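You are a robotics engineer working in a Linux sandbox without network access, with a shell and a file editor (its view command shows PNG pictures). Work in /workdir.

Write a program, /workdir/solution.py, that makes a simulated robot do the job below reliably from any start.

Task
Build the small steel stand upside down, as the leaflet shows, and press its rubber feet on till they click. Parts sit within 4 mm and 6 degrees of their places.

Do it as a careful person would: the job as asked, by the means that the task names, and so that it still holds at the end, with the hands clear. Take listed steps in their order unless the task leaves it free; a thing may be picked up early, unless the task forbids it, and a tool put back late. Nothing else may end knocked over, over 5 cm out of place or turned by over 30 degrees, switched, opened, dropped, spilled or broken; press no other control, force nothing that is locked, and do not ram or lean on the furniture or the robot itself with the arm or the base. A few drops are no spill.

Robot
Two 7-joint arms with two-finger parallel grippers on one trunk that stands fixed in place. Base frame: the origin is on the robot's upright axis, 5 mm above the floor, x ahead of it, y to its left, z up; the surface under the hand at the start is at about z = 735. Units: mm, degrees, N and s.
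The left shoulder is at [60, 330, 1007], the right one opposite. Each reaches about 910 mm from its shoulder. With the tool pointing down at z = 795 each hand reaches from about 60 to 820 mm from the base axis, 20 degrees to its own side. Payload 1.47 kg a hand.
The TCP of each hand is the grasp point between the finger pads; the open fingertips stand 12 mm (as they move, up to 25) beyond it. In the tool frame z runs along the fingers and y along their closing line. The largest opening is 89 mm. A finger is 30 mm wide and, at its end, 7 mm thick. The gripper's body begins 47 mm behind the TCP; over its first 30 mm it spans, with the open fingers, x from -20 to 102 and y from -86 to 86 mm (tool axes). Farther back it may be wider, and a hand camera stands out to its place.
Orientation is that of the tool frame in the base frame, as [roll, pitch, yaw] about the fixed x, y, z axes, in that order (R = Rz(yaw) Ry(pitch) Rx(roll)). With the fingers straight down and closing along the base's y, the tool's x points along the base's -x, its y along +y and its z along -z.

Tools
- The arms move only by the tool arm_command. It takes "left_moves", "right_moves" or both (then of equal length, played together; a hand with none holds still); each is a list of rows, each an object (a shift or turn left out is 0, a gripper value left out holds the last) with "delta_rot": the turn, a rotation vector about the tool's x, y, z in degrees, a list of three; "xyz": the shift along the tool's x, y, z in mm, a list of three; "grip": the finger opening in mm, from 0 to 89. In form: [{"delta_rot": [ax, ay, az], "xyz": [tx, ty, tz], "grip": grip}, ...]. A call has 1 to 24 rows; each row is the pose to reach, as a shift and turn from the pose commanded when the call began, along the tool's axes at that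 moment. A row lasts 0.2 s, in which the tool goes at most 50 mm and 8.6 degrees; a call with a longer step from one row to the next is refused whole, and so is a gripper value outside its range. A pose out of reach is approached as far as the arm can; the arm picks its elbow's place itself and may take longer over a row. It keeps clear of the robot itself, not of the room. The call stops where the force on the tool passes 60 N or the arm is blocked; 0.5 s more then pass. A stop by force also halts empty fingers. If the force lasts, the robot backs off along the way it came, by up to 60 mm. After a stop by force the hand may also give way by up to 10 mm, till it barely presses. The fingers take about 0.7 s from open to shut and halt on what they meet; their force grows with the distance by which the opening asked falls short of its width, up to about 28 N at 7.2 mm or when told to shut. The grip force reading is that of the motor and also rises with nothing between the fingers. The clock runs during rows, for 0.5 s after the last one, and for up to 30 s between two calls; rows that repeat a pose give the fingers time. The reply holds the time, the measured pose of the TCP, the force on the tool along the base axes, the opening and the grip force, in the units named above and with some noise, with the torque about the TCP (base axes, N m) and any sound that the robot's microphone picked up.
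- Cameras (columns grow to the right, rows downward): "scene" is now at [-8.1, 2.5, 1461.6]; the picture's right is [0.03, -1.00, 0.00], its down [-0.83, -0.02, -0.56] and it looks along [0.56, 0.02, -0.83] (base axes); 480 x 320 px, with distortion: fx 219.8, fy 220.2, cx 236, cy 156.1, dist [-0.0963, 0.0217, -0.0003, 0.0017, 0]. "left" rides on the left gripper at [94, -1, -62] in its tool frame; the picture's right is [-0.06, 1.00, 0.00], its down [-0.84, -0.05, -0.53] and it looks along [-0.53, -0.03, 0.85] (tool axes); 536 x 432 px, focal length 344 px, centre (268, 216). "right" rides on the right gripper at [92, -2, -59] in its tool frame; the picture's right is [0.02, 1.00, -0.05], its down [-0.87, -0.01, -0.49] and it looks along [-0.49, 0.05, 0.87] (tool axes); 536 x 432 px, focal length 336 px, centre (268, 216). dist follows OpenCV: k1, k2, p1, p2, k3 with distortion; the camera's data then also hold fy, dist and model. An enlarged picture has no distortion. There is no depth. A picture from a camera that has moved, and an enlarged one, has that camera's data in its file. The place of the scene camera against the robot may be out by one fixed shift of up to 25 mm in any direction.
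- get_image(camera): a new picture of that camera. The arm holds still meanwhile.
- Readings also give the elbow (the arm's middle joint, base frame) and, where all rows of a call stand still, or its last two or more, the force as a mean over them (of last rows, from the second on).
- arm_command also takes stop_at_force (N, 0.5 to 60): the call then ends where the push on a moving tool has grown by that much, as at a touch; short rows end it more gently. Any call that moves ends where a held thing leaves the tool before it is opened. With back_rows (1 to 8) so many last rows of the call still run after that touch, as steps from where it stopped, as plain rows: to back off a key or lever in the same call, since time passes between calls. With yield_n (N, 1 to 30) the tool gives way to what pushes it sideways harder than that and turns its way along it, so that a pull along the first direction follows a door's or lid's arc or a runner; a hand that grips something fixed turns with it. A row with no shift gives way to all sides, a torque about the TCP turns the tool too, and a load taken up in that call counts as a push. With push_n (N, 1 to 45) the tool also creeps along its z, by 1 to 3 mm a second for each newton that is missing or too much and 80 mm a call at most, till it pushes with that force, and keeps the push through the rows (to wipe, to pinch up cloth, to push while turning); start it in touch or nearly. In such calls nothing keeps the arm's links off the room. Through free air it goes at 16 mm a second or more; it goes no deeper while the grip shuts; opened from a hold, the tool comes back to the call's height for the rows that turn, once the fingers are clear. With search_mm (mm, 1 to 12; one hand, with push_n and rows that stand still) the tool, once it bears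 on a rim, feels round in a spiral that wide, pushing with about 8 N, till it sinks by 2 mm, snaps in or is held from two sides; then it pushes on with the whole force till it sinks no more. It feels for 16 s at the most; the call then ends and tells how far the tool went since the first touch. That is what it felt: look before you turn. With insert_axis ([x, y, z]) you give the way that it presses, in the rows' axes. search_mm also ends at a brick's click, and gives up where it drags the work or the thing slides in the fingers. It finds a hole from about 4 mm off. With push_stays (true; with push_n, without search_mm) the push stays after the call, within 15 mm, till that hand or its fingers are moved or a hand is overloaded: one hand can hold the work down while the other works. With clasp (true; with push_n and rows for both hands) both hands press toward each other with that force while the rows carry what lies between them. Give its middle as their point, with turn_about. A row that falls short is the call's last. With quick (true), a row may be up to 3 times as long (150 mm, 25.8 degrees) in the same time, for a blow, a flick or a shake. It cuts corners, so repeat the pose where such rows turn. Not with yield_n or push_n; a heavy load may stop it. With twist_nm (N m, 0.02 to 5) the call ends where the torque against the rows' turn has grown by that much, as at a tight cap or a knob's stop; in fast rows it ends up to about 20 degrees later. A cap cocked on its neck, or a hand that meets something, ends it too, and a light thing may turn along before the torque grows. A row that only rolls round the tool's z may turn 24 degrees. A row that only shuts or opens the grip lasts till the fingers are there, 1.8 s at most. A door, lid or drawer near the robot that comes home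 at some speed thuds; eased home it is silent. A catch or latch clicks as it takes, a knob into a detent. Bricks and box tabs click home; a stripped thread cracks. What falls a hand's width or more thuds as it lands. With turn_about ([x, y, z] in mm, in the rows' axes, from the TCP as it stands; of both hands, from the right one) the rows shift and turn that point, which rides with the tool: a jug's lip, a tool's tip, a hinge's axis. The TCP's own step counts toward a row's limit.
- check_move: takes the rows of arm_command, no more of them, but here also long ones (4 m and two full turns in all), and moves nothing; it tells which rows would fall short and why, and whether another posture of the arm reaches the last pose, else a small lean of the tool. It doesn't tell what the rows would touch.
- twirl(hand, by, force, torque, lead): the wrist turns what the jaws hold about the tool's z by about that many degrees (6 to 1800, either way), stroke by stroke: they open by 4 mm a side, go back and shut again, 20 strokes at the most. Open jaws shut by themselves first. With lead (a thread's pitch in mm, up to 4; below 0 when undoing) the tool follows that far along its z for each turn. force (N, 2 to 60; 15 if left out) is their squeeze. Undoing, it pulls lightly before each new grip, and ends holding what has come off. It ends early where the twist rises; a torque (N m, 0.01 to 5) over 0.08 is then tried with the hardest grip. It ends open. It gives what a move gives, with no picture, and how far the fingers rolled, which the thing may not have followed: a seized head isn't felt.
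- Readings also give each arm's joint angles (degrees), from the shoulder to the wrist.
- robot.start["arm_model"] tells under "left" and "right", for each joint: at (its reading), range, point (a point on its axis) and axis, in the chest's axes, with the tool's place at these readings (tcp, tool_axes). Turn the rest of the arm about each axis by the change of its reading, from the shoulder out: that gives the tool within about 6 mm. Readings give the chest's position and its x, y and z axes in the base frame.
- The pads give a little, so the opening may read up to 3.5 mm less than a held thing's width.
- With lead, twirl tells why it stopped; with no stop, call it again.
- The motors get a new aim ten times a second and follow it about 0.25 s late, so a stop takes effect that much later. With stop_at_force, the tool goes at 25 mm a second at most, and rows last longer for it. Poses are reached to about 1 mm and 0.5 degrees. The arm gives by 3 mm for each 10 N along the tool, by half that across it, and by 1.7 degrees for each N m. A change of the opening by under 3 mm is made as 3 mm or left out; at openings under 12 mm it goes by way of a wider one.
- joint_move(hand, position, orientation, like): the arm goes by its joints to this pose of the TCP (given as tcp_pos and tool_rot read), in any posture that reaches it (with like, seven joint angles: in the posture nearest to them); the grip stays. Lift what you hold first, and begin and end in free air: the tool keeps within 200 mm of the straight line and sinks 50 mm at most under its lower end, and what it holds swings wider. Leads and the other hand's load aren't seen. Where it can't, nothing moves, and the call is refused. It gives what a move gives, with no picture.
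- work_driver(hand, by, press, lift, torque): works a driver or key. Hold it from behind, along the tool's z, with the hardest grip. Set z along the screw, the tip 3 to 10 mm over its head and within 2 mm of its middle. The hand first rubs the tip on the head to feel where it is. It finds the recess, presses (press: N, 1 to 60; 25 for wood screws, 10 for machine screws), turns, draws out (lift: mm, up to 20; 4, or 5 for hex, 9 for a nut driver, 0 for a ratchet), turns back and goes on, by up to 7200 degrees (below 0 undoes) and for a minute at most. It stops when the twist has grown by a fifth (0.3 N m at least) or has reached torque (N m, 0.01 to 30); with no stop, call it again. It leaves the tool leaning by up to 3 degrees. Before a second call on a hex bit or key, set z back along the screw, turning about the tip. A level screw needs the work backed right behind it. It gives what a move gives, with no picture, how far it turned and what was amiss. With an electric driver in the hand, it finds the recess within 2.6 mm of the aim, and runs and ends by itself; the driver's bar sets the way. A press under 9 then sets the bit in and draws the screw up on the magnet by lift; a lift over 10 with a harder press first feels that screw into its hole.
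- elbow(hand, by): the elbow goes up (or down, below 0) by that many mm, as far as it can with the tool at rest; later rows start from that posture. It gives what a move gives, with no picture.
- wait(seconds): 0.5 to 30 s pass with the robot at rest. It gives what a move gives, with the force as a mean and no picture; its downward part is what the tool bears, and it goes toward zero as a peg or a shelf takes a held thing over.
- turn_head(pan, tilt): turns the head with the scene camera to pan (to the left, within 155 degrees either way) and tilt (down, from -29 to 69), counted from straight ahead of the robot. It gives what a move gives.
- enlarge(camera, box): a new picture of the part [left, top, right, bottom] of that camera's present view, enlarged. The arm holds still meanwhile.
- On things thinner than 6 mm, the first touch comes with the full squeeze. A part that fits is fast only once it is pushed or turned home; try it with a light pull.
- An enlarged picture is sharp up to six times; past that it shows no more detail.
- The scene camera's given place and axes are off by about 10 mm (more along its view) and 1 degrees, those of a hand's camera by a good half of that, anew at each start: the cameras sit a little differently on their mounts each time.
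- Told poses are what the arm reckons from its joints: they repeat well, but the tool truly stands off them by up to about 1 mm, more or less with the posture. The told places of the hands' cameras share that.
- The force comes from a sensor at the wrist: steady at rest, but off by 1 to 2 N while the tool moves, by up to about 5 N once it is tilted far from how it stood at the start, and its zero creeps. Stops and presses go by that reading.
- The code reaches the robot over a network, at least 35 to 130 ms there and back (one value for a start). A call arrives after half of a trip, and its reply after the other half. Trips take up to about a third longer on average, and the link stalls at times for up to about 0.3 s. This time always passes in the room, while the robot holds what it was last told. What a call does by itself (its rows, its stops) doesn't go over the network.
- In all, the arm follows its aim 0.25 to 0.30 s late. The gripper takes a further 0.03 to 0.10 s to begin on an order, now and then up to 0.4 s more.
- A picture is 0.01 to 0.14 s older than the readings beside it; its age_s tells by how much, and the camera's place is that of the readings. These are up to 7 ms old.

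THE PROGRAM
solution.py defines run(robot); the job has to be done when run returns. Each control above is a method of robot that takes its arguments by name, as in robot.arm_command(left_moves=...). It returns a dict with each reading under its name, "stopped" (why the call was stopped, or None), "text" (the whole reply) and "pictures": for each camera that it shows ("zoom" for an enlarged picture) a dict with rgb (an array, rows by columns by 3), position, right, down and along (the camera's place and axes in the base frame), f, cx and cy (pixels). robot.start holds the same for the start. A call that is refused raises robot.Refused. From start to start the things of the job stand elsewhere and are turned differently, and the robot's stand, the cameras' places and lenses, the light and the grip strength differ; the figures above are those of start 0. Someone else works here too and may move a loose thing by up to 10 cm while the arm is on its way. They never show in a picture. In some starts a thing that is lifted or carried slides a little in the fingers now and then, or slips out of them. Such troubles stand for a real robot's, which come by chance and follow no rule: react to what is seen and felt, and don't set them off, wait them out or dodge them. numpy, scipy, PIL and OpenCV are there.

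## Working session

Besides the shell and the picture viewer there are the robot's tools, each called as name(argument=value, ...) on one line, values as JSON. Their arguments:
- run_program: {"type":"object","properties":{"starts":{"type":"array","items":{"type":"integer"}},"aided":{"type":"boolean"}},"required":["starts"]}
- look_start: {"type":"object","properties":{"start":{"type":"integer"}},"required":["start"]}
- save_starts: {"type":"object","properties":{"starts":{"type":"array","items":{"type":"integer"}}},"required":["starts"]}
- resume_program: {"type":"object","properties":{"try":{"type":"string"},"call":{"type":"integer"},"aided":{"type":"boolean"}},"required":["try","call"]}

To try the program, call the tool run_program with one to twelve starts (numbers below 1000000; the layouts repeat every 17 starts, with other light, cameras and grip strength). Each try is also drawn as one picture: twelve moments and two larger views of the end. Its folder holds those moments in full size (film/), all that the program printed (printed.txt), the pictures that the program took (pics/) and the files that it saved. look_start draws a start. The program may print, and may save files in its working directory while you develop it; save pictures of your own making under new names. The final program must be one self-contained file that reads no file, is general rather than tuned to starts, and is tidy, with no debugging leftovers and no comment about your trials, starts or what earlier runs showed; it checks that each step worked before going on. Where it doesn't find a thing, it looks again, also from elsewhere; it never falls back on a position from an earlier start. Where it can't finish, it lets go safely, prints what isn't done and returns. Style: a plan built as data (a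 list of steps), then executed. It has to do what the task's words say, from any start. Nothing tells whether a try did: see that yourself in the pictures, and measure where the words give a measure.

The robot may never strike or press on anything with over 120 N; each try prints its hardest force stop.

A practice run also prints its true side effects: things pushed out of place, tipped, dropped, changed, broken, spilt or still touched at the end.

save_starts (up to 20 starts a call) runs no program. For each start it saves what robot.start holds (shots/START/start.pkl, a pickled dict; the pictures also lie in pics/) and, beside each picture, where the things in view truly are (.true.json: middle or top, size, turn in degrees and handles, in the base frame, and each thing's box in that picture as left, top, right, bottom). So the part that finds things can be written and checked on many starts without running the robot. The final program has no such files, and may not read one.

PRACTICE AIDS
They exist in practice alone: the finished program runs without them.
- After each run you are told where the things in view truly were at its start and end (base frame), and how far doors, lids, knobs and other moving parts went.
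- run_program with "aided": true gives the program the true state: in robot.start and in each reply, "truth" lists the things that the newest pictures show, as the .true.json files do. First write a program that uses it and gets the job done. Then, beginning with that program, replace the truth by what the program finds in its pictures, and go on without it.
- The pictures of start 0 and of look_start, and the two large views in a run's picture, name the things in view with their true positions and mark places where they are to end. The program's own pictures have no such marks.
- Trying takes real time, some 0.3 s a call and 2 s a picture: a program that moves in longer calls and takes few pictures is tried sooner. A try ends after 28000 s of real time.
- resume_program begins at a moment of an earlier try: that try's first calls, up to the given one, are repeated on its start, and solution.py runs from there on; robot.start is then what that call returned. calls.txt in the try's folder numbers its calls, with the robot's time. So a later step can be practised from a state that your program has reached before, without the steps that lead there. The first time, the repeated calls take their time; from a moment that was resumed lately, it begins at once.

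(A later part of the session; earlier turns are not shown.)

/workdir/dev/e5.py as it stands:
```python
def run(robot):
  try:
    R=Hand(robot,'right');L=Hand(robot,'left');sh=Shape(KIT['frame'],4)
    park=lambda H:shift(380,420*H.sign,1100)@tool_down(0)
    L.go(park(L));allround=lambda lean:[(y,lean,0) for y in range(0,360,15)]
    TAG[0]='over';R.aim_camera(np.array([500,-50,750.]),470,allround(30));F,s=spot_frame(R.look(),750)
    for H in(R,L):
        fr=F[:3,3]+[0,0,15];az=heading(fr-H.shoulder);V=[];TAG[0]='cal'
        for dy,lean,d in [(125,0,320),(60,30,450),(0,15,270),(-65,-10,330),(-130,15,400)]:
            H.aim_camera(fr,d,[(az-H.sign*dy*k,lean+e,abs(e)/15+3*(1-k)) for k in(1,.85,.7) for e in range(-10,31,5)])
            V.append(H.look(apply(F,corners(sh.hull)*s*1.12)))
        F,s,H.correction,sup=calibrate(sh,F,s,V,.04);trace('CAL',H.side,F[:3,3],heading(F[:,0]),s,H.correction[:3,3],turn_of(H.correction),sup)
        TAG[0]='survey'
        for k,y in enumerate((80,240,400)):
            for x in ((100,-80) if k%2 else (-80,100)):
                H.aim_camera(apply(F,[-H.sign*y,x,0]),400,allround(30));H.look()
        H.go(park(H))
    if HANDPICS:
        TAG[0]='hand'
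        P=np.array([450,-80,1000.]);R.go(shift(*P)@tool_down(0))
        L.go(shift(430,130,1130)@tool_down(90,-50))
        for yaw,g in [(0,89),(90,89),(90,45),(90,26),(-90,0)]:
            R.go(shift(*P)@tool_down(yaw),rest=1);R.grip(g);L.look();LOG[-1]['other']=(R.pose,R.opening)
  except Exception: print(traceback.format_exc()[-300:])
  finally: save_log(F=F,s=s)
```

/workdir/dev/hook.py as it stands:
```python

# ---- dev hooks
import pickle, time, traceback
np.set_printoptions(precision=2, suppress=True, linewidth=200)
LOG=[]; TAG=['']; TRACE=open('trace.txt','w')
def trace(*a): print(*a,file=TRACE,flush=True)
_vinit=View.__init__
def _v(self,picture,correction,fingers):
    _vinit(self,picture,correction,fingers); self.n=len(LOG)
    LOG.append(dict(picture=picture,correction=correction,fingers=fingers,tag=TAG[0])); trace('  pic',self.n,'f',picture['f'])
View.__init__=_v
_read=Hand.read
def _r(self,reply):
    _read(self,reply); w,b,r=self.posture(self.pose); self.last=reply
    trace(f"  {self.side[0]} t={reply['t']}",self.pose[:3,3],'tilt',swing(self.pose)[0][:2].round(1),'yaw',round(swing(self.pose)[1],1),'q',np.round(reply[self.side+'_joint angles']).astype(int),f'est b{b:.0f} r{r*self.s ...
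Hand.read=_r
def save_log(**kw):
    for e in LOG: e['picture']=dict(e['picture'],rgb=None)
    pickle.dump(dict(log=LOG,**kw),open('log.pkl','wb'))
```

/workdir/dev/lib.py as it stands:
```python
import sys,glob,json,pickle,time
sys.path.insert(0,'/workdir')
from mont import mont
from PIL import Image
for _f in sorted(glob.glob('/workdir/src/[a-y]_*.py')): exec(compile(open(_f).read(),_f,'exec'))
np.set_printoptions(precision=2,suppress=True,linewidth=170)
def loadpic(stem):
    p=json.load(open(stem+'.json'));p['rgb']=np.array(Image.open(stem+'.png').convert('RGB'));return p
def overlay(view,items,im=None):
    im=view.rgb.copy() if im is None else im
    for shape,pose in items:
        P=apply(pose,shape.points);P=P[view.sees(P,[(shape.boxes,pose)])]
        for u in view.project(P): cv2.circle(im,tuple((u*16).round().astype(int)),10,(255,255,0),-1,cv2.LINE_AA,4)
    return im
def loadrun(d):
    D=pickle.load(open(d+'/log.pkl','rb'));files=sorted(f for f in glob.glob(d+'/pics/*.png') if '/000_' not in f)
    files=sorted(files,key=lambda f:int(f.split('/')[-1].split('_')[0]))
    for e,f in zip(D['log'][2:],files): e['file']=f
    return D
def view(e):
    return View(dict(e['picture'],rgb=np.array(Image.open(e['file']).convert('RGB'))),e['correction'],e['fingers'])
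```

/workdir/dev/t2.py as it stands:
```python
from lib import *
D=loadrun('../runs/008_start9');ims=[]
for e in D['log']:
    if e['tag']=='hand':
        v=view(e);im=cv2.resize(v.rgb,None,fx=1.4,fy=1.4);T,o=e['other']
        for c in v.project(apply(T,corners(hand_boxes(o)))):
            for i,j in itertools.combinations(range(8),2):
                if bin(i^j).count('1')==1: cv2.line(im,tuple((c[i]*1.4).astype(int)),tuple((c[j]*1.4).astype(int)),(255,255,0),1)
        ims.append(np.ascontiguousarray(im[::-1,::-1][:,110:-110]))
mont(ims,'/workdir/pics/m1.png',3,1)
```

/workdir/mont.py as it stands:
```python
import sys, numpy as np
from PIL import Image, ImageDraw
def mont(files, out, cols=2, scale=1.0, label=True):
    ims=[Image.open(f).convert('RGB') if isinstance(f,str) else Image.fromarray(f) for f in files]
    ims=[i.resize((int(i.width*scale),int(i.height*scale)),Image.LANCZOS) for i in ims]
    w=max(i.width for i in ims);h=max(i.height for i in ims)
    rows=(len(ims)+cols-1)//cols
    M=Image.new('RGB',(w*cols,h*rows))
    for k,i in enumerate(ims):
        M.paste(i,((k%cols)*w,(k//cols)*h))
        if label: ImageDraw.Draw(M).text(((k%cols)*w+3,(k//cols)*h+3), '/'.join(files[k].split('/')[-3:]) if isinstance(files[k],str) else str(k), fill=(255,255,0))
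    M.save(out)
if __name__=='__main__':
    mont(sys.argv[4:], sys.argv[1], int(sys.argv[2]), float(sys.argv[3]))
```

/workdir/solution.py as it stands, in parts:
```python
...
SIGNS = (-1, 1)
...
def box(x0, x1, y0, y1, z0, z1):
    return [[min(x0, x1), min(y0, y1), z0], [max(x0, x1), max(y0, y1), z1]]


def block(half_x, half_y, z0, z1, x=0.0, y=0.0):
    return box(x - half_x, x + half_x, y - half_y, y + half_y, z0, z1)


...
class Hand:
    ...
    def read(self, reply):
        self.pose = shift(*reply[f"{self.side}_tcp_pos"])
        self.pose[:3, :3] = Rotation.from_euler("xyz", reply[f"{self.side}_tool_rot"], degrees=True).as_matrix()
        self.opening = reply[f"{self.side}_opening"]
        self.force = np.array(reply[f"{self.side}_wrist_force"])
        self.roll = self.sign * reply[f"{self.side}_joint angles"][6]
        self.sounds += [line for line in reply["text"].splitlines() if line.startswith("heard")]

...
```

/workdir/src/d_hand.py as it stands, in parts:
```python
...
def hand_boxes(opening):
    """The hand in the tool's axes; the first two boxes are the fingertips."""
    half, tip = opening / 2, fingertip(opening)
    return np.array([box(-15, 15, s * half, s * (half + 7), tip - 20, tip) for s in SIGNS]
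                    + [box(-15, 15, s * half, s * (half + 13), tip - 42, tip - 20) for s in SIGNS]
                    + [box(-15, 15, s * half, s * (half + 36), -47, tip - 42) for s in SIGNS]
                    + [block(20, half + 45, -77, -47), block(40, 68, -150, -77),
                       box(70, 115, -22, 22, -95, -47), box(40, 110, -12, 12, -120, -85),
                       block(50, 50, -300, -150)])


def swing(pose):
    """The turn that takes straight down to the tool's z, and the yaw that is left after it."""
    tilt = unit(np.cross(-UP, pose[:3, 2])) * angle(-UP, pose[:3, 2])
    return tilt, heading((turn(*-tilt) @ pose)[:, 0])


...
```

```bash
cd /workdir && cut -c1-170 runs/009_start9/trace.txt
```

```text
  r t=0.0 [ 384.7  -72.8 1073. ] tilt [-0.  0.] yaw 180.0 q [  43  -13   -4  113   -1   80 -141] est b80 r-142 d461 F [0. 0. 0.] o 88.8 
  pic 0 f 352.4
  l t=0.0 [ 520.8  354.3 1071. ] tilt [-0.  -0.1] yaw 179.9 q [  98  -43  -71  101  -40   94 -151] est b80 r177 d495 F [0. 0. 0.] o 88.8 
  pic 1 f 406.8
  l t=6.0 [ 385.8  417.3 1098.5] tilt [0.2 0.1] yaw -7.0 q [ 36 -36 -35 120 -20  90  -1] est b86 r-22 d428 F [0.2 0.  0. ] o 88.8 
  l t=6.8 [ 380.   419.3 1100.6] tilt [-0.5  0. ] yaw -0.3 q [ 34 -36 -34 120 -19  91   4] est b87 r-16 d427 F [-0.1  0.1  0.1] o 88.8 
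  r t=11.1 [ 463.5  -91.  1127.9] tilt [29.8  0.1] yaw 90.1 q [ 30 -11 -11 109  27  74 -77] est b75 r-79 d476 F [0.8 0.1 0.9] o 88.8 
  pic 2 f 352.4
  r t=15.8 [522.1 -29.8 982.5] tilt [0.2 0.2] yaw 152.8 q [  36   15   -3   95    1   70 -121] est b70 r-120 d525 F [ 0.  -0.2  0.2] o 88.8 
  pic 3 f 483.1
  r t=19.3 [ 567.1  -82.7 1123.8] tilt [30.2 -1.3] yaw 87.7 q [ 24   8 -10  88  31  76 -79] est b76 r-78 d546 F [0.8 0.7 0.5] o 88.8 
  pic 4 f 618.9
  r t=22.6 [598.6 -20.  946.9] tilt [  6.8 -13.5] yaw 27.9 q [ 46  20 -18 100   7  46  -2] est b46 r3 d509 F [0.7 0.2 0.5] o 88.8 
  pic 5 f 362.5
  r t=25.8 [670.8 -59.  998.4] tilt [-3.  -4.2] yaw -37.0 q [ 39  44 -27  53  14  84  55] est b83 r63 d627 F [-0.1  0.   0.1] o 88.8 
  pic 6 f 451.8
  r t=28.7 [ 616.9 -139.8 1061.7] tilt [-4.7  1.5] yaw -102.0 q [ 46  32 -42  64  17  93 112] est b92 r123 d608 F [0.  0.1 0.4] o 88.8 
  pic 7 f 611.3
CAL right [601.33 -39.06 758.96] -93.58179880988924 0.9409259215679704 [ 3.   -4.16 -1.  ] [-0.18 -0.11 -0.26] 0.8577473302438041
  r t=32.8 [ 494.6  -62.5 1065. ] tilt [-15.3 -25.9] yaw -30.3 q [ 75  -3 -31 109 -33  68  86] est b67 r85 d474 F [ 0.5  0.2 -0.8] o 88.8 
  pic 8 f 352.4
  r t=34.7 [ 663.1  -81.1 1066.2] tilt [ -7.8 -29.3] yaw -14.7 q [ 58  20 -37  89  -9  52  45] est b55 r54 d548 F [0.6 0.5 0. ] o 88.8 
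  pic 9 f 352.4
  r t=36.6 [ 650.8 -240.3 1064.5] tilt [ -7.4 -29. ] yaw -15.1 q [ 52   5 -41 107 -14  43  35] est b44 r38 d483 F [ 0.5  0.5 -0.4] o 88.8 
  pic 10 f 352.4
  r t=38.5 [ 472.4 -229.3 1066.5] tilt [ -7.8 -29.1] yaw -15.0 q [ 53 -33 -25 136 -41  57  61] est b49 r48 d352 F [ 0.5  0.5 -0.7] o 88.8 
  pic 11 f 352.4
  r t=40.2 [ 461.6 -389.3 1065.4] tilt [ -7.8 -29. ] yaw -15.1 q [ 44 -48 -38 141 -48  58  43] est b43 r12 d320 F [ 0.4  0.4 -0.4] o 88.8 
  pic 12 f 352.4
  r t=42.2 [ 643.  -400.4 1065. ] tilt [ -7.6 -28.7] yaw -15.1 q [ 88 -10 -90 111 -24  41  25] est b39 r14 d464 F [ 0.2  0.  -0.1] o 88.8 
  pic 13 f 352.4
  r t=44.3 [ 378.7 -419.8 1100. ] tilt [-0.4 -0.6] yaw -0.1 q [ 51 -45 -42 120 -29  96  16] est b86 r-15 d423 F [-0.4  0.3  0.2] o 88.8 
  l t=49.5 [537.8 -46.7 991.6] tilt [ 0.5 -0. ] yaw -159.1 q [  60   31  -30   75   15   78 -129] est b77 r-121 d582 F [-0.1  0.   0. ] o 88.8 
  pic 14 f 472.4
  l t=53.0 [ 587.6   20.7 1126.9] tilt [-30.    2.3] yaw -94.5 q [ 45  23 -36  71  43  87 -84] est b81 r-78 d590 F [-0.2 -0.1 -0.2] o 88.8 
  pic 15 f 660.7
  l t=56.4 [587.8 -45.9 954.2] tilt [ -8.4 -12.3] yaw -34.1 q [ 74  34 -50  90  32  55 -17] est b49 r2 d537 F [ 0.3  0.4 -0.3] o 88.8 
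  pic 16 f 414.5
  l t=59.5 [ 632.4  -37.7 1011.6] tilt [ 4.9 -8.7] yaw 30.7 q [ 58  53 -55  46  33  88  52] est b84 r67 d634 F [0.  0.1 0.1] o 88.8 
  pic 17 f 441.4
```

View /workdir/runs/009_start9/film.png

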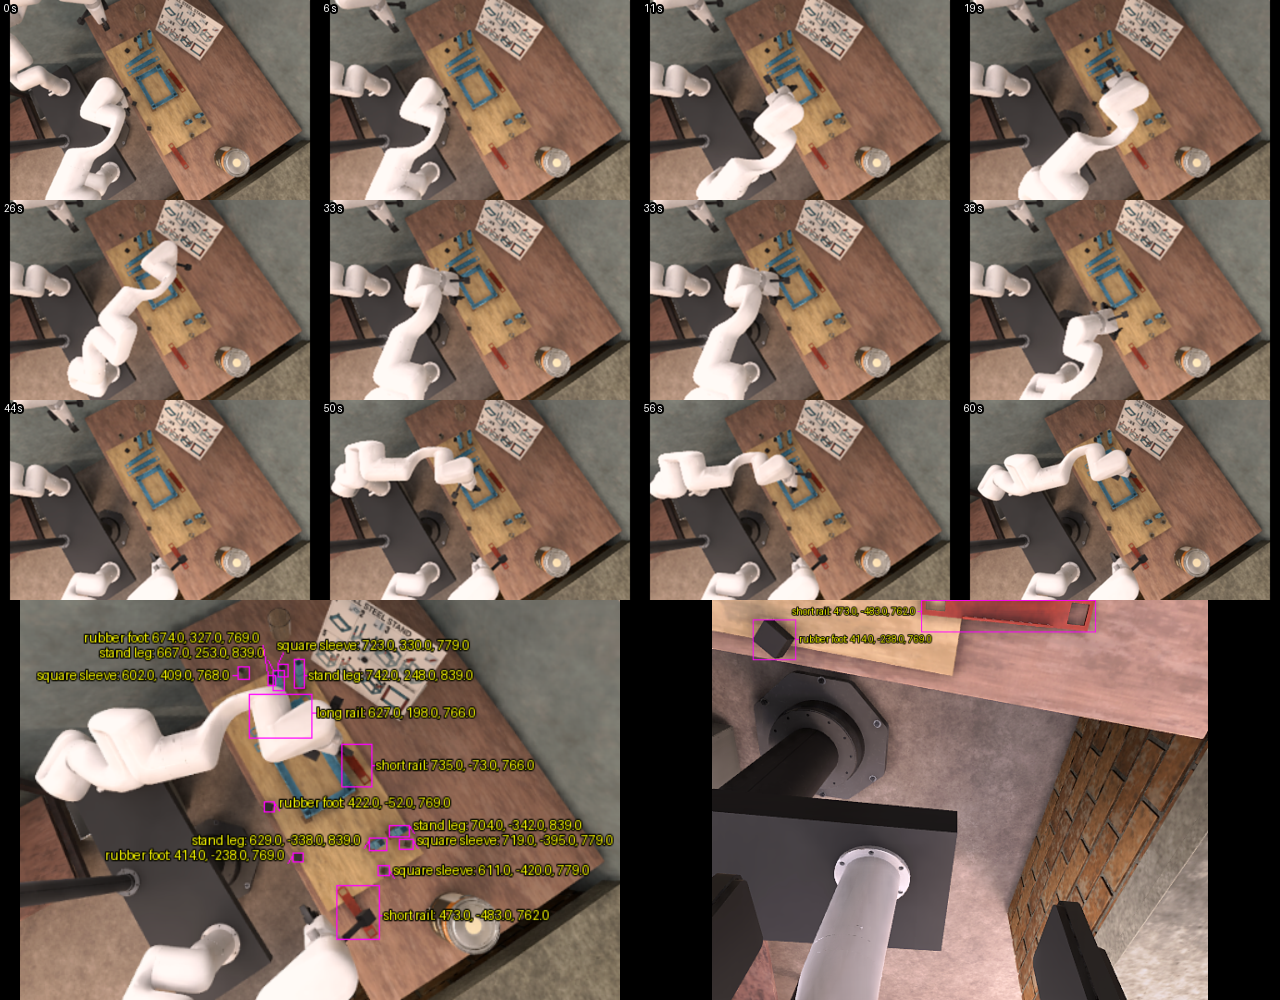

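```bash
cd /workdir && python3 - <<'E'
s=open('dev/e5.py').read()
s=s.replace("for k in(1,.85,.7) for e in range(-10,31,5)","for k in(1,.85,.7,.5,.3) for e in range(-30,31,5)")
open('dev/e5.py','w').write(s)
E
(cat src/[a-y]_*.py dev/hook.py dev/e5.py; echo "HANDPICS=True") > solution.py
```

```text
(no output)
```

run_program(starts=[9])

```text
start 9: the program ran to its end; ended at 104 s after 68 calls; force stops 0; side effects: none; picture: runs/010_start9/film.png
truly, at the start (base frame, mm): stand leg middle [667.0, 253.0, 839.0], turned 86.0 degrees; square sleeve middle [602.0, 409.0, 768.0], turned -74.0 degrees; stand leg middle [629.0, -338.0, 839.0], turned 86.0 degrees; square sleeve middle [719.0, -395.0, 779.0], turned 130.0 degrees; stand leg middle [704.0, -342.0, 839.0], turned 86.0 degrees; square sleeve middle [611.0, -420.0, 779.0], turned 137.0 degrees; stand leg middle [742.0, 248.0, 839.0], turned 86.0 degrees; square sleeve middle [723.0, 330.0, 779.0], turned -92.0 degrees; long rail middle [612.0, 134.0, 766.0], turned 176.0 degrees; long rail middle [627.0, 198.0, 766.0], turned -179.0 degrees; short rail middle [473.0, -483.0, 762.0], turned -89.0 degrees; short rail middle [735.0, -73.0, 766.0], turned -88.0 degrees; rubber foot middle [579.0, 290.0, 769.0], turned -161.0 degrees; rubber foot middle [422.0, -52.0, 769.0], turned 36.0 degrees; rubber foot middle [414.0, -238.0, 769.0], turned -128.0 degrees; rubber foot middle [674.0, 327.0, 769.0], turned 138.0 degrees
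truly, at the end (base frame, mm): stand leg middle [667.0, 253.0, 839.0], turned 86.0 degrees; square sleeve middle [602.0, 409.0, 768.0], turned -74.0 degrees; stand leg middle [629.0, -338.0, 839.0], turned 86.0 degrees; square sleeve middle [719.0, -395.0, 779.0], turned 130.0 degrees; stand leg middle [704.0, -342.0, 839.0], turned 86.0 degrees; square sleeve middle [611.0, -420.0, 779.0], turned 137.0 degrees; stand leg middle [742.0, 248.0, 839.0], turned 86.0 degrees; square sleeve middle [723.0, 330.0, 779.0], turned -92.0 degrees; long rail middle [612.0, 134.0, 766.0], turned 176.0 degrees; long rail middle [627.0, 198.0, 766.0], turned -179.0 degrees; short rail middle [473.0, -483.0, 762.0], turned -89.0 degrees; short rail middle [735.0, -73.0, 766.0], turned -88.0 degrees; rubber foot middle [579.0, 290.0, 769.0], turned -161.0 degrees; rubber foot middle [422.0, -52.0, 769.0], turned 36.0 degrees; rubber foot middle [414.0, -238.0, 769.0], turned -128.0 degrees; rubber foot middle [674.0, 327.0, 769.0], turned 138.0 degrees
```

```bash
cd /workdir && grep CAL runs/010_start9/trace.txt; cd dev && sed -i 's/008_start9/010_start9/' t2.py && python3 t2.py
```

```text
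CAL right [601.31 -39.22 759.71] -93.36053586102308 0.9401478443165371 [ 2.34 -3.53 -1.53] [-0.13 -0.01 -0.45] 0.8609204683084376
CAL left [601.04 -40.1  759.84] -93.34463002855054 0.9403099949093682 [ 3.32 -2.99 -3.04] [ 0.23 -0.06 -0.54] 0.8226438440915653
```

View /workdir/pics/m1.png

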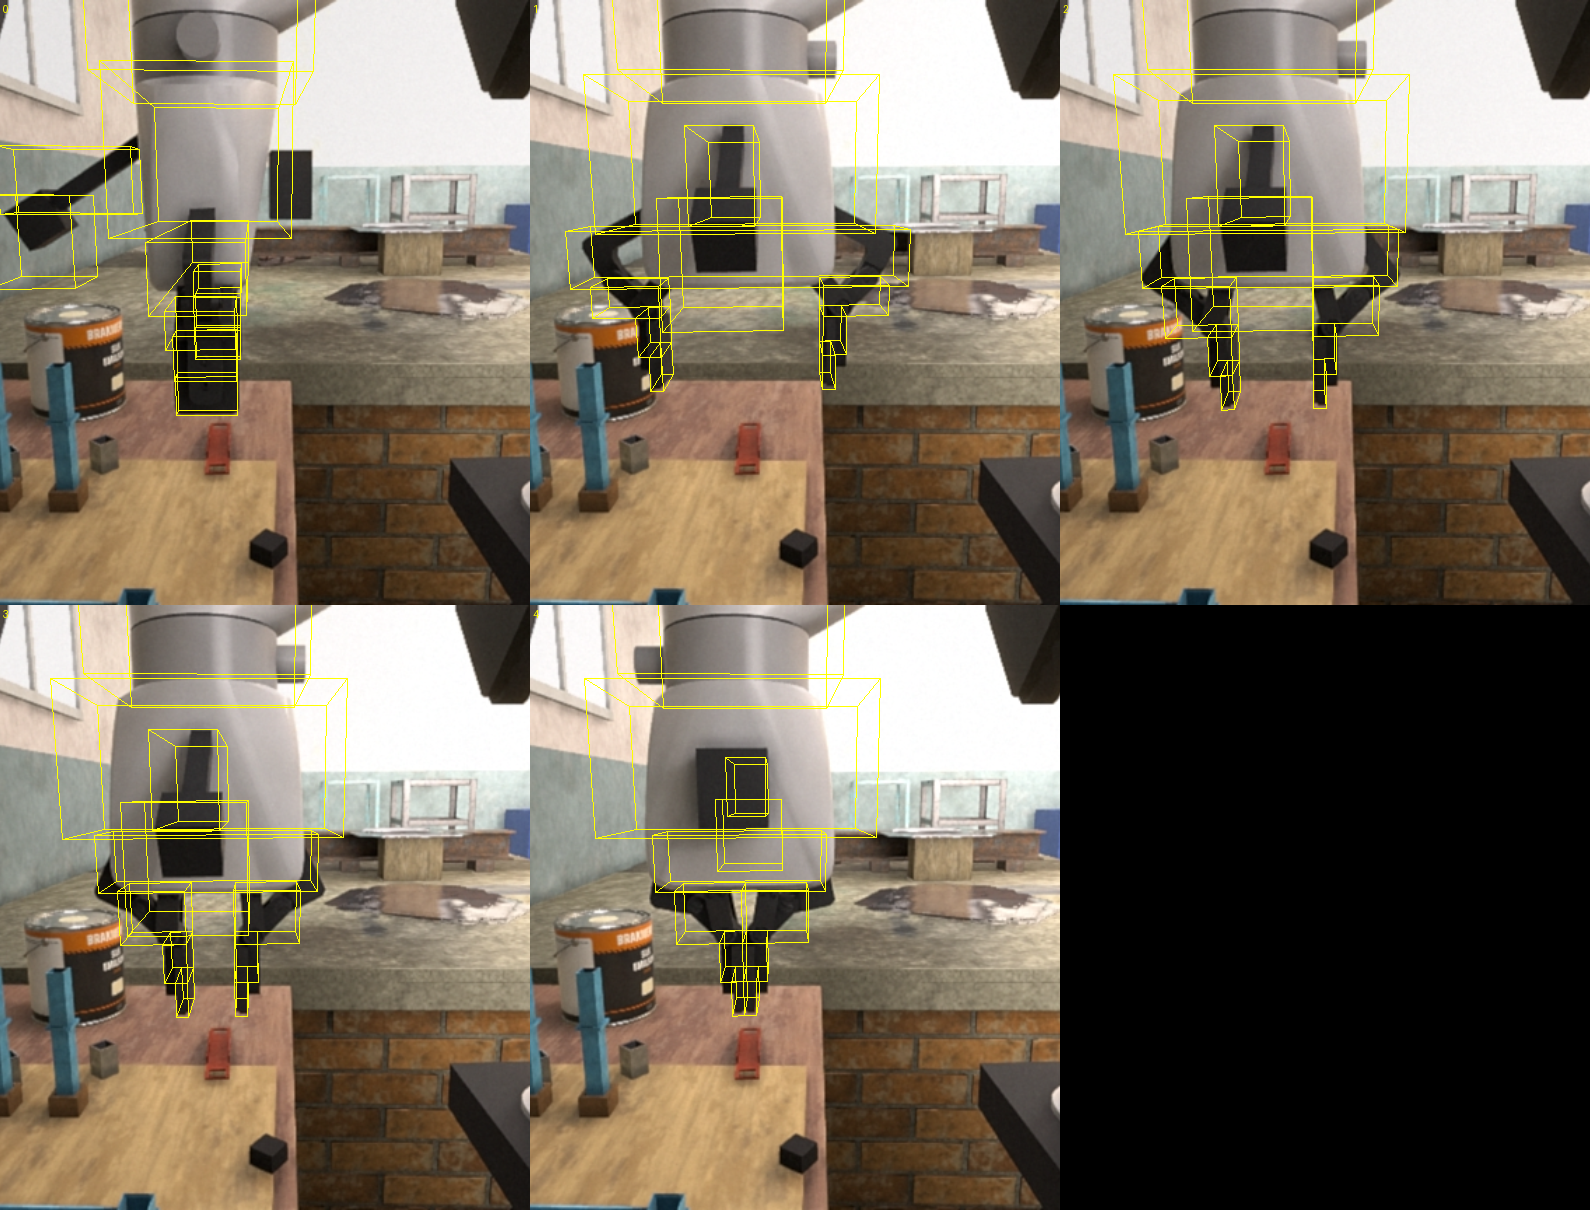

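```bash
cd /workdir && python3 - <<'E'
s=open('src/d_hand.py').read()
a=s.index("    return np.array([box(-15, 15, s * half, s * (half + 7)"); b=s.index("def swing")
s=s[:a]+'''    fingers = [box(-15, 15, s * half, s * (half + thick), tip - back, tip - front)
               for thick, front, back in ((7, 0, 13), (12, 13, 42), (30, 42, 62), (45, 62, 100)) for s in SIGNS]
    body = [block(20, 50, -77, -47), block(38, 52, -150, -77), box(-58, -38, -18, 18, -118, -78),
            block(46, 50, -300, -150)]
    camera = [box(68, 115, -17, 17, -95, -52), box(38, 105, -8, 8, -122, -85)]
    return np.array(fingers + body + camera)


'''+s[b:]
open('src/d_hand.py','w').write(s)
E
(cat src/[a-y]_*.py dev/hook.py dev/e5.py; echo "HANDPICS=False") > solution.py
cat > dev/t3.py <<'E'
from lib import *
D=loadrun(sys.argv[1])
mont([view(e).rgb for e in D['log'] if e['tag']=='survey'],'/workdir/pics/m1.png',4,0.72)
E
cd dev && python3 t3.py ../runs/010_start9
```

```text
(no output)
```

View /workdir/pics/m1.png

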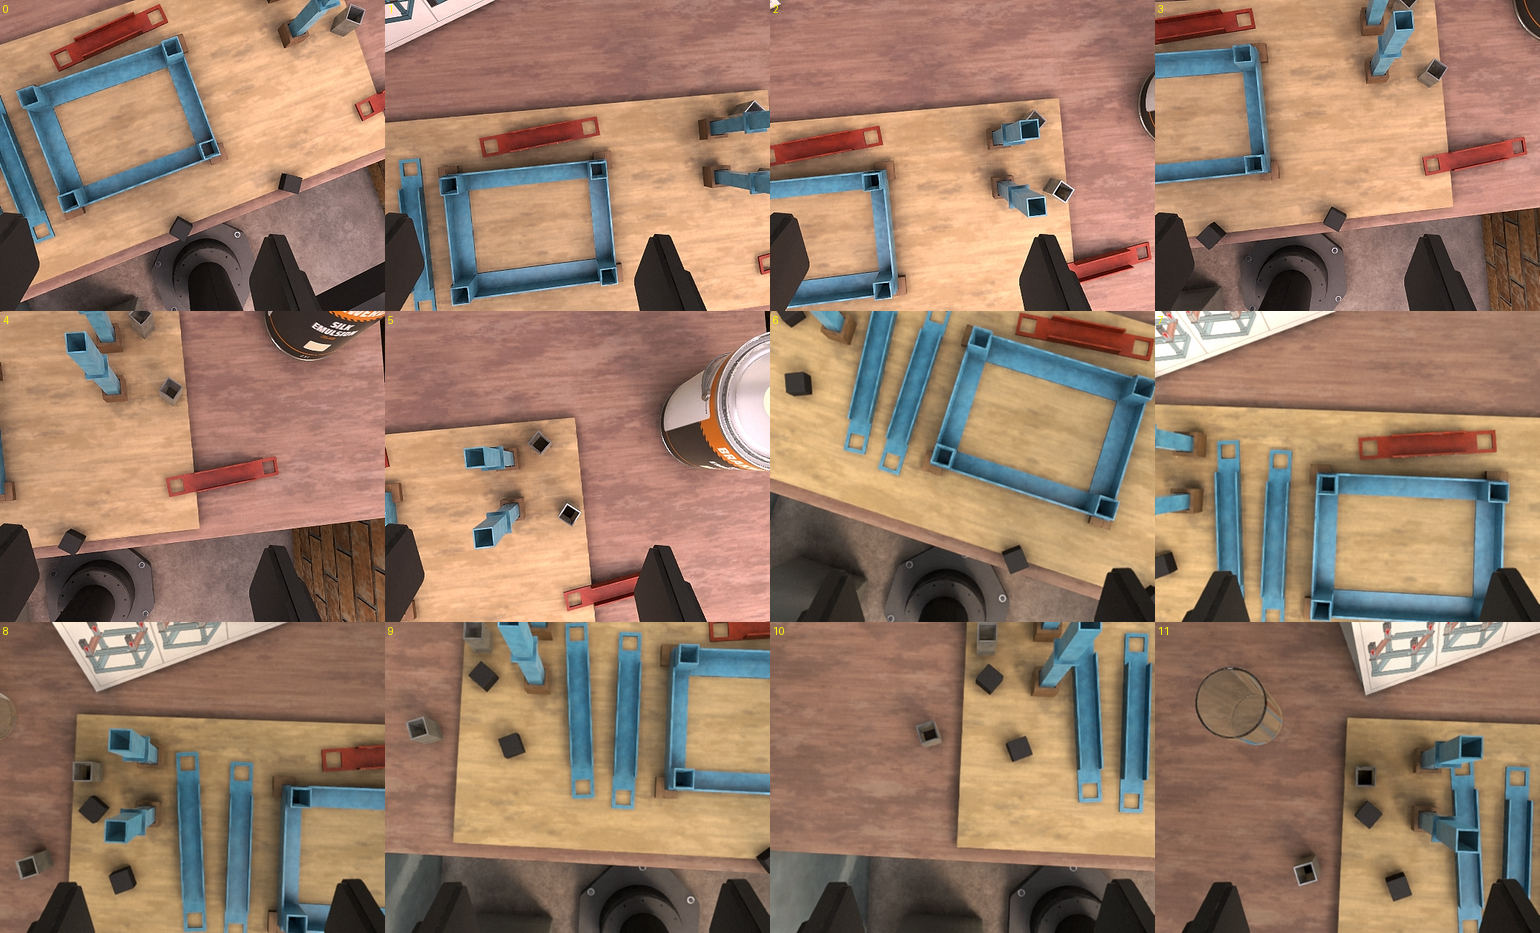

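run_program(starts=[18,20,24,25,32])

```text
start 18: the program ran to its end; ended at 75 s after 47 calls; force stops 0; side effects: none; picture: runs/011_start18/film.png
truly, at the start (base frame, mm): stand leg middle [484.0, 190.0, 839.0], turned 91.0 degrees; square sleeve middle [650.0, 211.0, 761.0], turned 30.0 degrees; stand leg middle [496.0, -369.0, 839.0], turned 89.0 degrees; square sleeve middle [453.0, -537.0, 768.0], turned 129.0 degrees; stand leg middle [571.0, -394.0, 839.0], turned 91.0 degrees; square sleeve middle [471.0, -474.0, 779.0], turned 147.0 degrees; stand leg middle [558.0, 192.0, 839.0], turned 91.0 degrees; square sleeve middle [264.0, 172.0, 779.0], turned 138.0 degrees; long rail middle [422.0, 67.0, 766.0], turned 178.0 degrees; long rail middle [430.0, 139.0, 766.0], turned -10.0 degrees; short rail middle [457.0, -267.0, 766.0], turned 0.0 degrees; short rail middle [647.0, -281.0, 762.0], turned 76.0 degrees; rubber foot middle [507.0, 261.0, 769.0], turned 75.0 degrees; rubber foot middle [617.0, -465.0, 769.0], turned -12.0 degrees; rubber foot middle [299.0, -292.0, 769.0], turned -104.0 degrees; rubber foot middle [314.0, 5.0, 769.0], turned 148.0 degrees
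truly, at the end (base frame, mm): stand leg middle [484.0, 190.0, 839.0], turned 91.0 degrees; stand leg middle [496.0, -369.0, 839.0], turned 89.0 degrees; square sleeve middle [453.0, -537.0, 768.0], turned 129.0 degrees; stand leg middle [571.0, -394.0, 839.0], turned 91.0 degrees; square sleeve middle [471.0, -474.0, 779.0], turned 147.0 degrees; stand leg middle [558.0, 192.0, 839.0], turned 91.0 degrees; square sleeve middle [264.0, 172.0, 779.0], turned 138.0 degrees; long rail middle [422.0, 67.0, 766.0], turned 178.0 degrees; long rail middle [430.0, 139.0, 766.0], turned -10.0 degrees; short rail middle [457.0, -267.0, 766.0], turned 0.0 degrees; short rail middle [647.0, -281.0, 762.0], turned 76.0 degrees; rubber foot middle [507.0, 261.0, 769.0], turned 75.0 degrees; rubber foot middle [617.0, -465.0, 769.0], turned -12.0 degrees; rubber foot middle [299.0, -292.0, 769.0], turned -104.0 degrees; rubber foot middle [314.0, 5.0, 769.0], turned 148.0 degrees; paint tin middle [578.0, 482.0, 828.0], turned 33.0 degrees
 line 515, in aim_camera
    self.go(best[0], rest=1)
    ~~~~~~~^^^^^^^^^^^^^^^^^
  File "solution.py", line 481, in go
    raise Trouble(f"the {self.side} arm {stopped}")
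<run_path>.Trouble: the left arm stopped in row 5 (left hand): the arm was blocked; the commanded pose is now the measured one

start 20: the program ran to its end; ended at 82 s after 50 calls; force stops 0; side effects: none; picture: runs/011_start20/film.png
truly, at the start (base frame, mm): stand leg middle [577.0, 265.0, 827.0], turned -173.0 degrees; square sleeve middle [480.0, 130.0, 766.0], turned -82.0 degrees; stand leg middle [615.0, -326.0, 827.0], turned 94.0 degrees; square sleeve middle [468.0, -216.0, 766.0], turned -122.0 degrees; stand leg middle [690.0, -321.0, 827.0], turned 94.0 degrees; square sleeve middle [411.0, -278.0, 766.0], turned 179.0 degrees; stand leg middle [652.0, 269.0, 827.0], turned 94.0 degrees; square sleeve middle [593.0, 351.0, 766.0], turned 56.0 degrees; long rail middle [684.0, 27.0, 753.0], turned -77.0 degrees; long rail middle [540.0, 190.0, 753.0], turned -173.0 degrees; short rail middle [747.0, -190.0, 749.0], turned -87.0 degrees; short rail middle [598.0, -195.0, 753.0], turned -6.0 degrees; rubber foot middle [371.0, 225.0, 756.0], turned 30.0 degrees; rubber foot middle [611.0, -458.0, 745.0], turned -13.0 degrees; rubber foot middle [656.0, -273.0, 756.0], turned -44.0 degrees; rubber foot middle [391.0, -25.0, 756.0], turned 47.0 degrees
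truly, at the end (base frame, mm): stand leg middle [577.0, 265.0, 827.0], turned -173.0 degrees; square sleeve middle [480.0, 130.0, 766.0], turned -82.0 degrees; stand leg middle [615.0, -326.0, 827.0], turned 94.0 degrees; square sleeve middle [468.0, -216.0, 766.0], turned -122.0 degrees; stand leg middle [690.0, -321.0, 827.0], turned 94.0 degrees; square sleeve middle [411.0, -278.0, 766.0], turned 179.0 degrees; stand leg middle [652.0, 269.0, 827.0], turned 94.0 degrees; square sleeve middle [593.0, 351.0, 766.0], turned 56.0 degrees; long rail middle [684.0, 27.0, 753.0], turned -77.0 degrees; long rail middle [540.0, 190.0, 753.0], turned -173.0 degrees; short rail middle [747.0, -190.0, 749.0], turned -87.0 degrees; short rail middle [598.0, -195.0, 753.0], turned -6.0 degrees; rubber foot middle [371.0, 225.0, 756.0], turned 30.0 degrees; rubber foot middle [611.0, -458.0, 745.0], turned -13.0 degrees; rubber foot middle [656.0, -273.0, 756.0], turned -44.0 degrees; rubber foot middle [391.0, -25.0, 756.0], turned 47.0 degrees

start 24: the program ran to its end; ended at 81 s after 50 calls; force stops 0; side effects: none; picture: runs/011_start24/film.png
truly, at the start (base frame, mm): stand leg middle [451.0, 253.0, 835.0], turned 90.0 degrees; square sleeve middle [281.0, 187.0, 775.0], turned -158.0 degrees; stand leg middle [455.0, -334.0, 835.0], turned 90.0 degrees; square sleeve middle [625.0, -306.0, 757.0], turned 4.0 degrees; stand leg middle [530.0, -333.0, 835.0], turned 4.0 degrees; square sleeve middle [300.0, -253.0, 775.0], turned 178.0 degrees; stand leg middle [524.0, 225.0, 835.0], turned 78.0 degrees; square sleeve middle [375.0, 405.0, 764.0], turned -102.0 degrees; long rail middle [430.0, 138.0, 762.0], turned 172.0 degrees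; long rail middle [232.0, 182.0, 762.0], turned -88.0 degrees; short rail middle [593.0, -396.0, 762.0], turned -1.0 degrees; short rail middle [609.0, -252.0, 760.0], turned -176.0 degrees; rubber foot middle [492.0, 338.0, 765.0], turned -26.0 degrees; rubber foot middle [260.0, -64.0, 765.0], turned 38.0 degrees; rubber foot middle [405.0, -437.0, 765.0], turned 58.0 degrees; rubber foot middle [422.0, 379.0, 758.0], turned -69.0 degrees
truly, at the end (base frame, mm): stand leg middle [451.0, 253.0, 835.0], turned 90.0 degrees; square sleeve middle [281.0, 187.0, 775.0], turned -158.0 degrees; stand leg middle [455.0, -334.0, 835.0], turned 90.0 degrees; square sleeve middle [625.0, -306.0, 757.0], turned 4.0 degrees; stand leg middle [530.0, -333.0, 835.0], turned 4.0 degrees; square sleeve middle [300.0, -253.0, 775.0], turned 178.0 degrees; stand leg middle [524.0, 225.0, 835.0], turned 78.0 degrees; square sleeve middle [375.0, 405.0, 764.0], turned -102.0 degrees; long rail middle [430.0, 138.0, 762.0], turned 172.0 degrees; long rail middle [232.0, 182.0, 762.0], turned -88.0 degrees; short rail middle [593.0, -396.0, 762.0], turned -1.0 degrees; short rail middle [609.0, -252.0, 760.0], turned -176.0 degrees; rubber foot middle [492.0, 338.0, 765.0], turned -26.0 degrees; rubber foot middle [260.0, -64.0, 765.0], turned 38.0 degrees; rubber foot middle [405.0, -437.0, 765.0], turned 58.0 degrees; rubber foot middle [422.0, 379.0, 758.0], turned -69.0 degrees

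start 25: the program ran to its end; ended at 83 s after 50 calls; force stops 0; side effects: none; picture: runs/011_start25/film.png
truly, at the start (base frame, mm): stand leg middle [548.0, 275.0, 828.0], turned 90.0 degrees; square sleeve middle [676.0, 68.0, 766.0], turned -139.0 degrees; stand leg middle [547.0, -327.0, 828.0], turned 90.0 degrees; square sleeve middle [589.0, -397.0, 766.0], turned -163.0 degrees; stand leg middle [623.0, -327.0, 828.0], turned 90.0 degrees; stand leg middle [625.0, 275.0, 828.0], turned -92.0 degrees; square sleeve middle [506.0, 323.0, 766.0], turned 135.0 degrees; long rail middle [361.0, -77.0, 753.0], turned -89.0 degrees; long rail middle [511.0, 191.0, 753.0], turned 180.0 degrees; short rail middle [392.0, -454.0, 752.0], turned 62.0 degrees; short rail middle [498.0, -284.0, 753.0], turned -152.0 degrees; rubber foot middle [354.0, 348.0, 756.0], turned -105.0 degrees; rubber foot middle [692.0, -356.0, 752.0], turned 146.0 degrees; rubber foot middle [616.0, -173.0, 756.0], turned -12.0 degrees; rubber foot middle [572.0, 407.0, 749.0], turned -170.0 degrees; stand frame middle [500.0, -26.0, 766.0], turned -90.0 degrees
truly, at the end (base frame, mm): stand leg middle [548.0, 275.0, 828.0], turned 90.0 degrees; square sleeve middle [676.0, 68.0, 766.0], turned -139.0 degrees; stand leg middle [547.0, -327.0, 828.0], turned 90.0 degrees; square sleeve middle [589.0, -397.0, 766.0], turned -163.0 degrees; stand leg middle [623.0, -327.0, 828.0], turned 90.0 degrees; square sleeve middle [355.0, -281.0, 766.0], turned 28.0 degrees; stand leg middle [625.0, 275.0, 828.0], turned -92.0 degrees; square sleeve middle [506.0, 323.0, 766.0], turned 135.0 degrees; long rail middle [361.0, -77.0, 753.0], turned -89.0 degrees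; long rail middle [511.0, 191.0, 753.0], turned 180.0 degrees; short rail middle [392.0, -454.0, 752.0], turned 62.0 degrees; short rail middle [498.0, -284.0, 753.0], turned -152.0 degrees; rubber foot middle [354.0, 348.0, 756.0], turned -105.0 degrees; rubber foot middle [692.0, -356.0, 752.0], turned 146.0 degrees; rubber foot middle [616.0, -173.0, 756.0], turned -12.0 degrees; rubber foot middle [572.0, 407.0, 749.0], turned -170.0 degrees

start 32: the program ran to its end; ended at 76 s after 50 calls; force stops 0; side effects: none; picture: runs/011_start32/film.png
truly, at the start (base frame, mm): stand leg middle [620.0, 281.0, 831.0], turned 90.0 degrees; square sleeve middle [683.0, 425.0, 753.0], turned -180.0 degrees; stand leg middle [624.0, -303.0, 831.0], turned 90.0 degrees; square sleeve middle [582.0, -451.0, 760.0], turned -80.0 degrees; stand leg middle [698.0, -303.0, 831.0], turned 89.0 degrees; square sleeve middle [500.0, -295.0, 771.0], turned -73.0 degrees; stand leg middle [694.0, 282.0, 831.0], turned 90.0 degrees; square sleeve middle [453.0, 72.0, 771.0], turned 179.0 degrees; long rail middle [585.0, 150.0, 759.0], turned -178.0 degrees; long rail middle [582.0, 230.0, 759.0], turned 173.0 degrees; short rail middle [579.0, -175.0, 759.0], turned -170.0 degrees; short rail middle [732.0, -145.0, 759.0], turned -77.0 degrees; rubber foot middle [734.0, 75.0, 762.0], turned 116.0 degrees; rubber foot middle [392.0, -148.0, 760.0], turned 62.0 degrees; rubber foot middle [434.0, -112.0, 762.0], turned 84.0 degrees; rubber foot middle [398.0, 252.0, 762.0], turned 152.0 degrees
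truly, at the end (base frame, mm): stand leg middle [620.0, 281.0, 831.0], turned 90.0 degrees; square sleeve middle [683.0, 425.0, 753.0], turned -180.0 degrees; stand leg middle [624.0, -303.0, 831.0], turned 90.0 degrees; square sleeve middle [582.0, -451.0, 760.0], turned -80.0 degrees; stand leg middle [698.0, -303.0, 831.0], turned 89.0 degrees; square sleeve middle [500.0, -295.0, 771.0], turned -73.0 degrees; stand leg middle [694.0, 282.0, 831.0], turned 90.0 degrees; square sleeve middle [453.0, 72.0, 771.0], turned 179.0 degrees; long rail middle [585.0, 150.0, 759.0], turned -178.0 degrees; long rail middle [582.0, 230.0, 759.0], turned 173.0 degrees; short rail middle [579.0, -175.0, 759.0], turned -170.0 degrees; short rail middle [732.0, -145.0, 759.0], turned -77.0 degrees; rubber foot middle [734.0, 75.0, 762.0], turned 116.0 degrees; rubber foot middle [392.0, -148.0, 760.0], turned 62.0 degrees; rubber foot middle [434.0, -112.0, 762.0], turned 84.0 degrees; rubber foot middle [398.0, 252.0, 762.0], turned 152.0 degrees
```

```bash
cd /workdir && tail -12 runs/011_start18/trace.txt | cut -c1-250; python3 - <<'E'
import pickle
S=pickle.load(open('/workdir/shots/18/start.pkl','rb'))
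print({k:v for k,v in S['arm_model']['left'].items() if k in('range',)})
E
ls runs/011_start18/film
```

```text
  l t=62.6 [ 469.5  -34.6 1071.7] tilt [10.2 -1.7] yaw 81.7 q [ 79  26 -48  73  10  93 116] est b93 r127 d589 F [ 0.1 -0.1  0.2] o 88.8 
  pic 18 f 567.8
CAL left [ 443.4  -103.3   759.57] -89.2965213234845 0.9294474890159442 [ 0.89  3.07 -1.25] [-0.27 -0.48  0.15] 0.8518971848225214
  l t=66.7 [ 333.7  -40.8 1061.6] tilt [ -0.2 -29.8] yaw -0.4 q [103 -18 -33 122 -41  67  85] est b61 r78 d417 F [-0.7 -0.7 -0.5] o 88.8 
  pic 19 f 404.8
  l t=68.6 [ 514.5  -38.9 1061.6] tilt [  0.2 -29.9] yaw 0.3 q [ 90   7 -47 105 -20  51  55] est b52 r59 d493 F [-0.7 -0.8 -0.6] o 88.8 
  pic 20 f 404.8
  l t=70.4 [ 510.7  121.1 1061.2] tilt [ -0.2 -30.1] yaw 0.0 q [ 86 -24 -48 125 -45  53  59] est b43 r42 d399 F [-0.7 -0.9 -0.3] o 88.8 
  pic 21 f 404.8
  l t=72.2 [ 332.7  119.  1061.3] tilt [  0.  -30.2] yaw 0.0 q [ 82 -48 -21 144 -45  73  76] est b61 r62 d309 F [-0.9 -0.9 -0.5] o 88.8 
  pic 22 f 404.8
  l t=74.7 [ 330.8  231.9 1063.7] tilt [ -0.8 -30.6] yaw -0.7 q [ 74 -72 -22 153 -48  82  63] est b62 r41 d257 F [-0.8 -1.  -0.8] o 88.8 ['the left forearm leant on something, up to 69 N', 'hardest press of base, trunk or arm so far: 67 N', 'stops so
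{'range': [[-175.0, 175.0], [-116.0, 118.0], [-175.0, 175.0], [-3.0, 181.0], [-175.0, 175.0], [-95.0, 178.0], [-175.0, 175.0]]}
00_0s.png
01_6s.png
02_15s.png
03_22s.png
04_28s.png
05_34s.png
06_49s.png
07_56s.png
08_63s.png
09_69s.png
10_75s.png
11_75s.png
```

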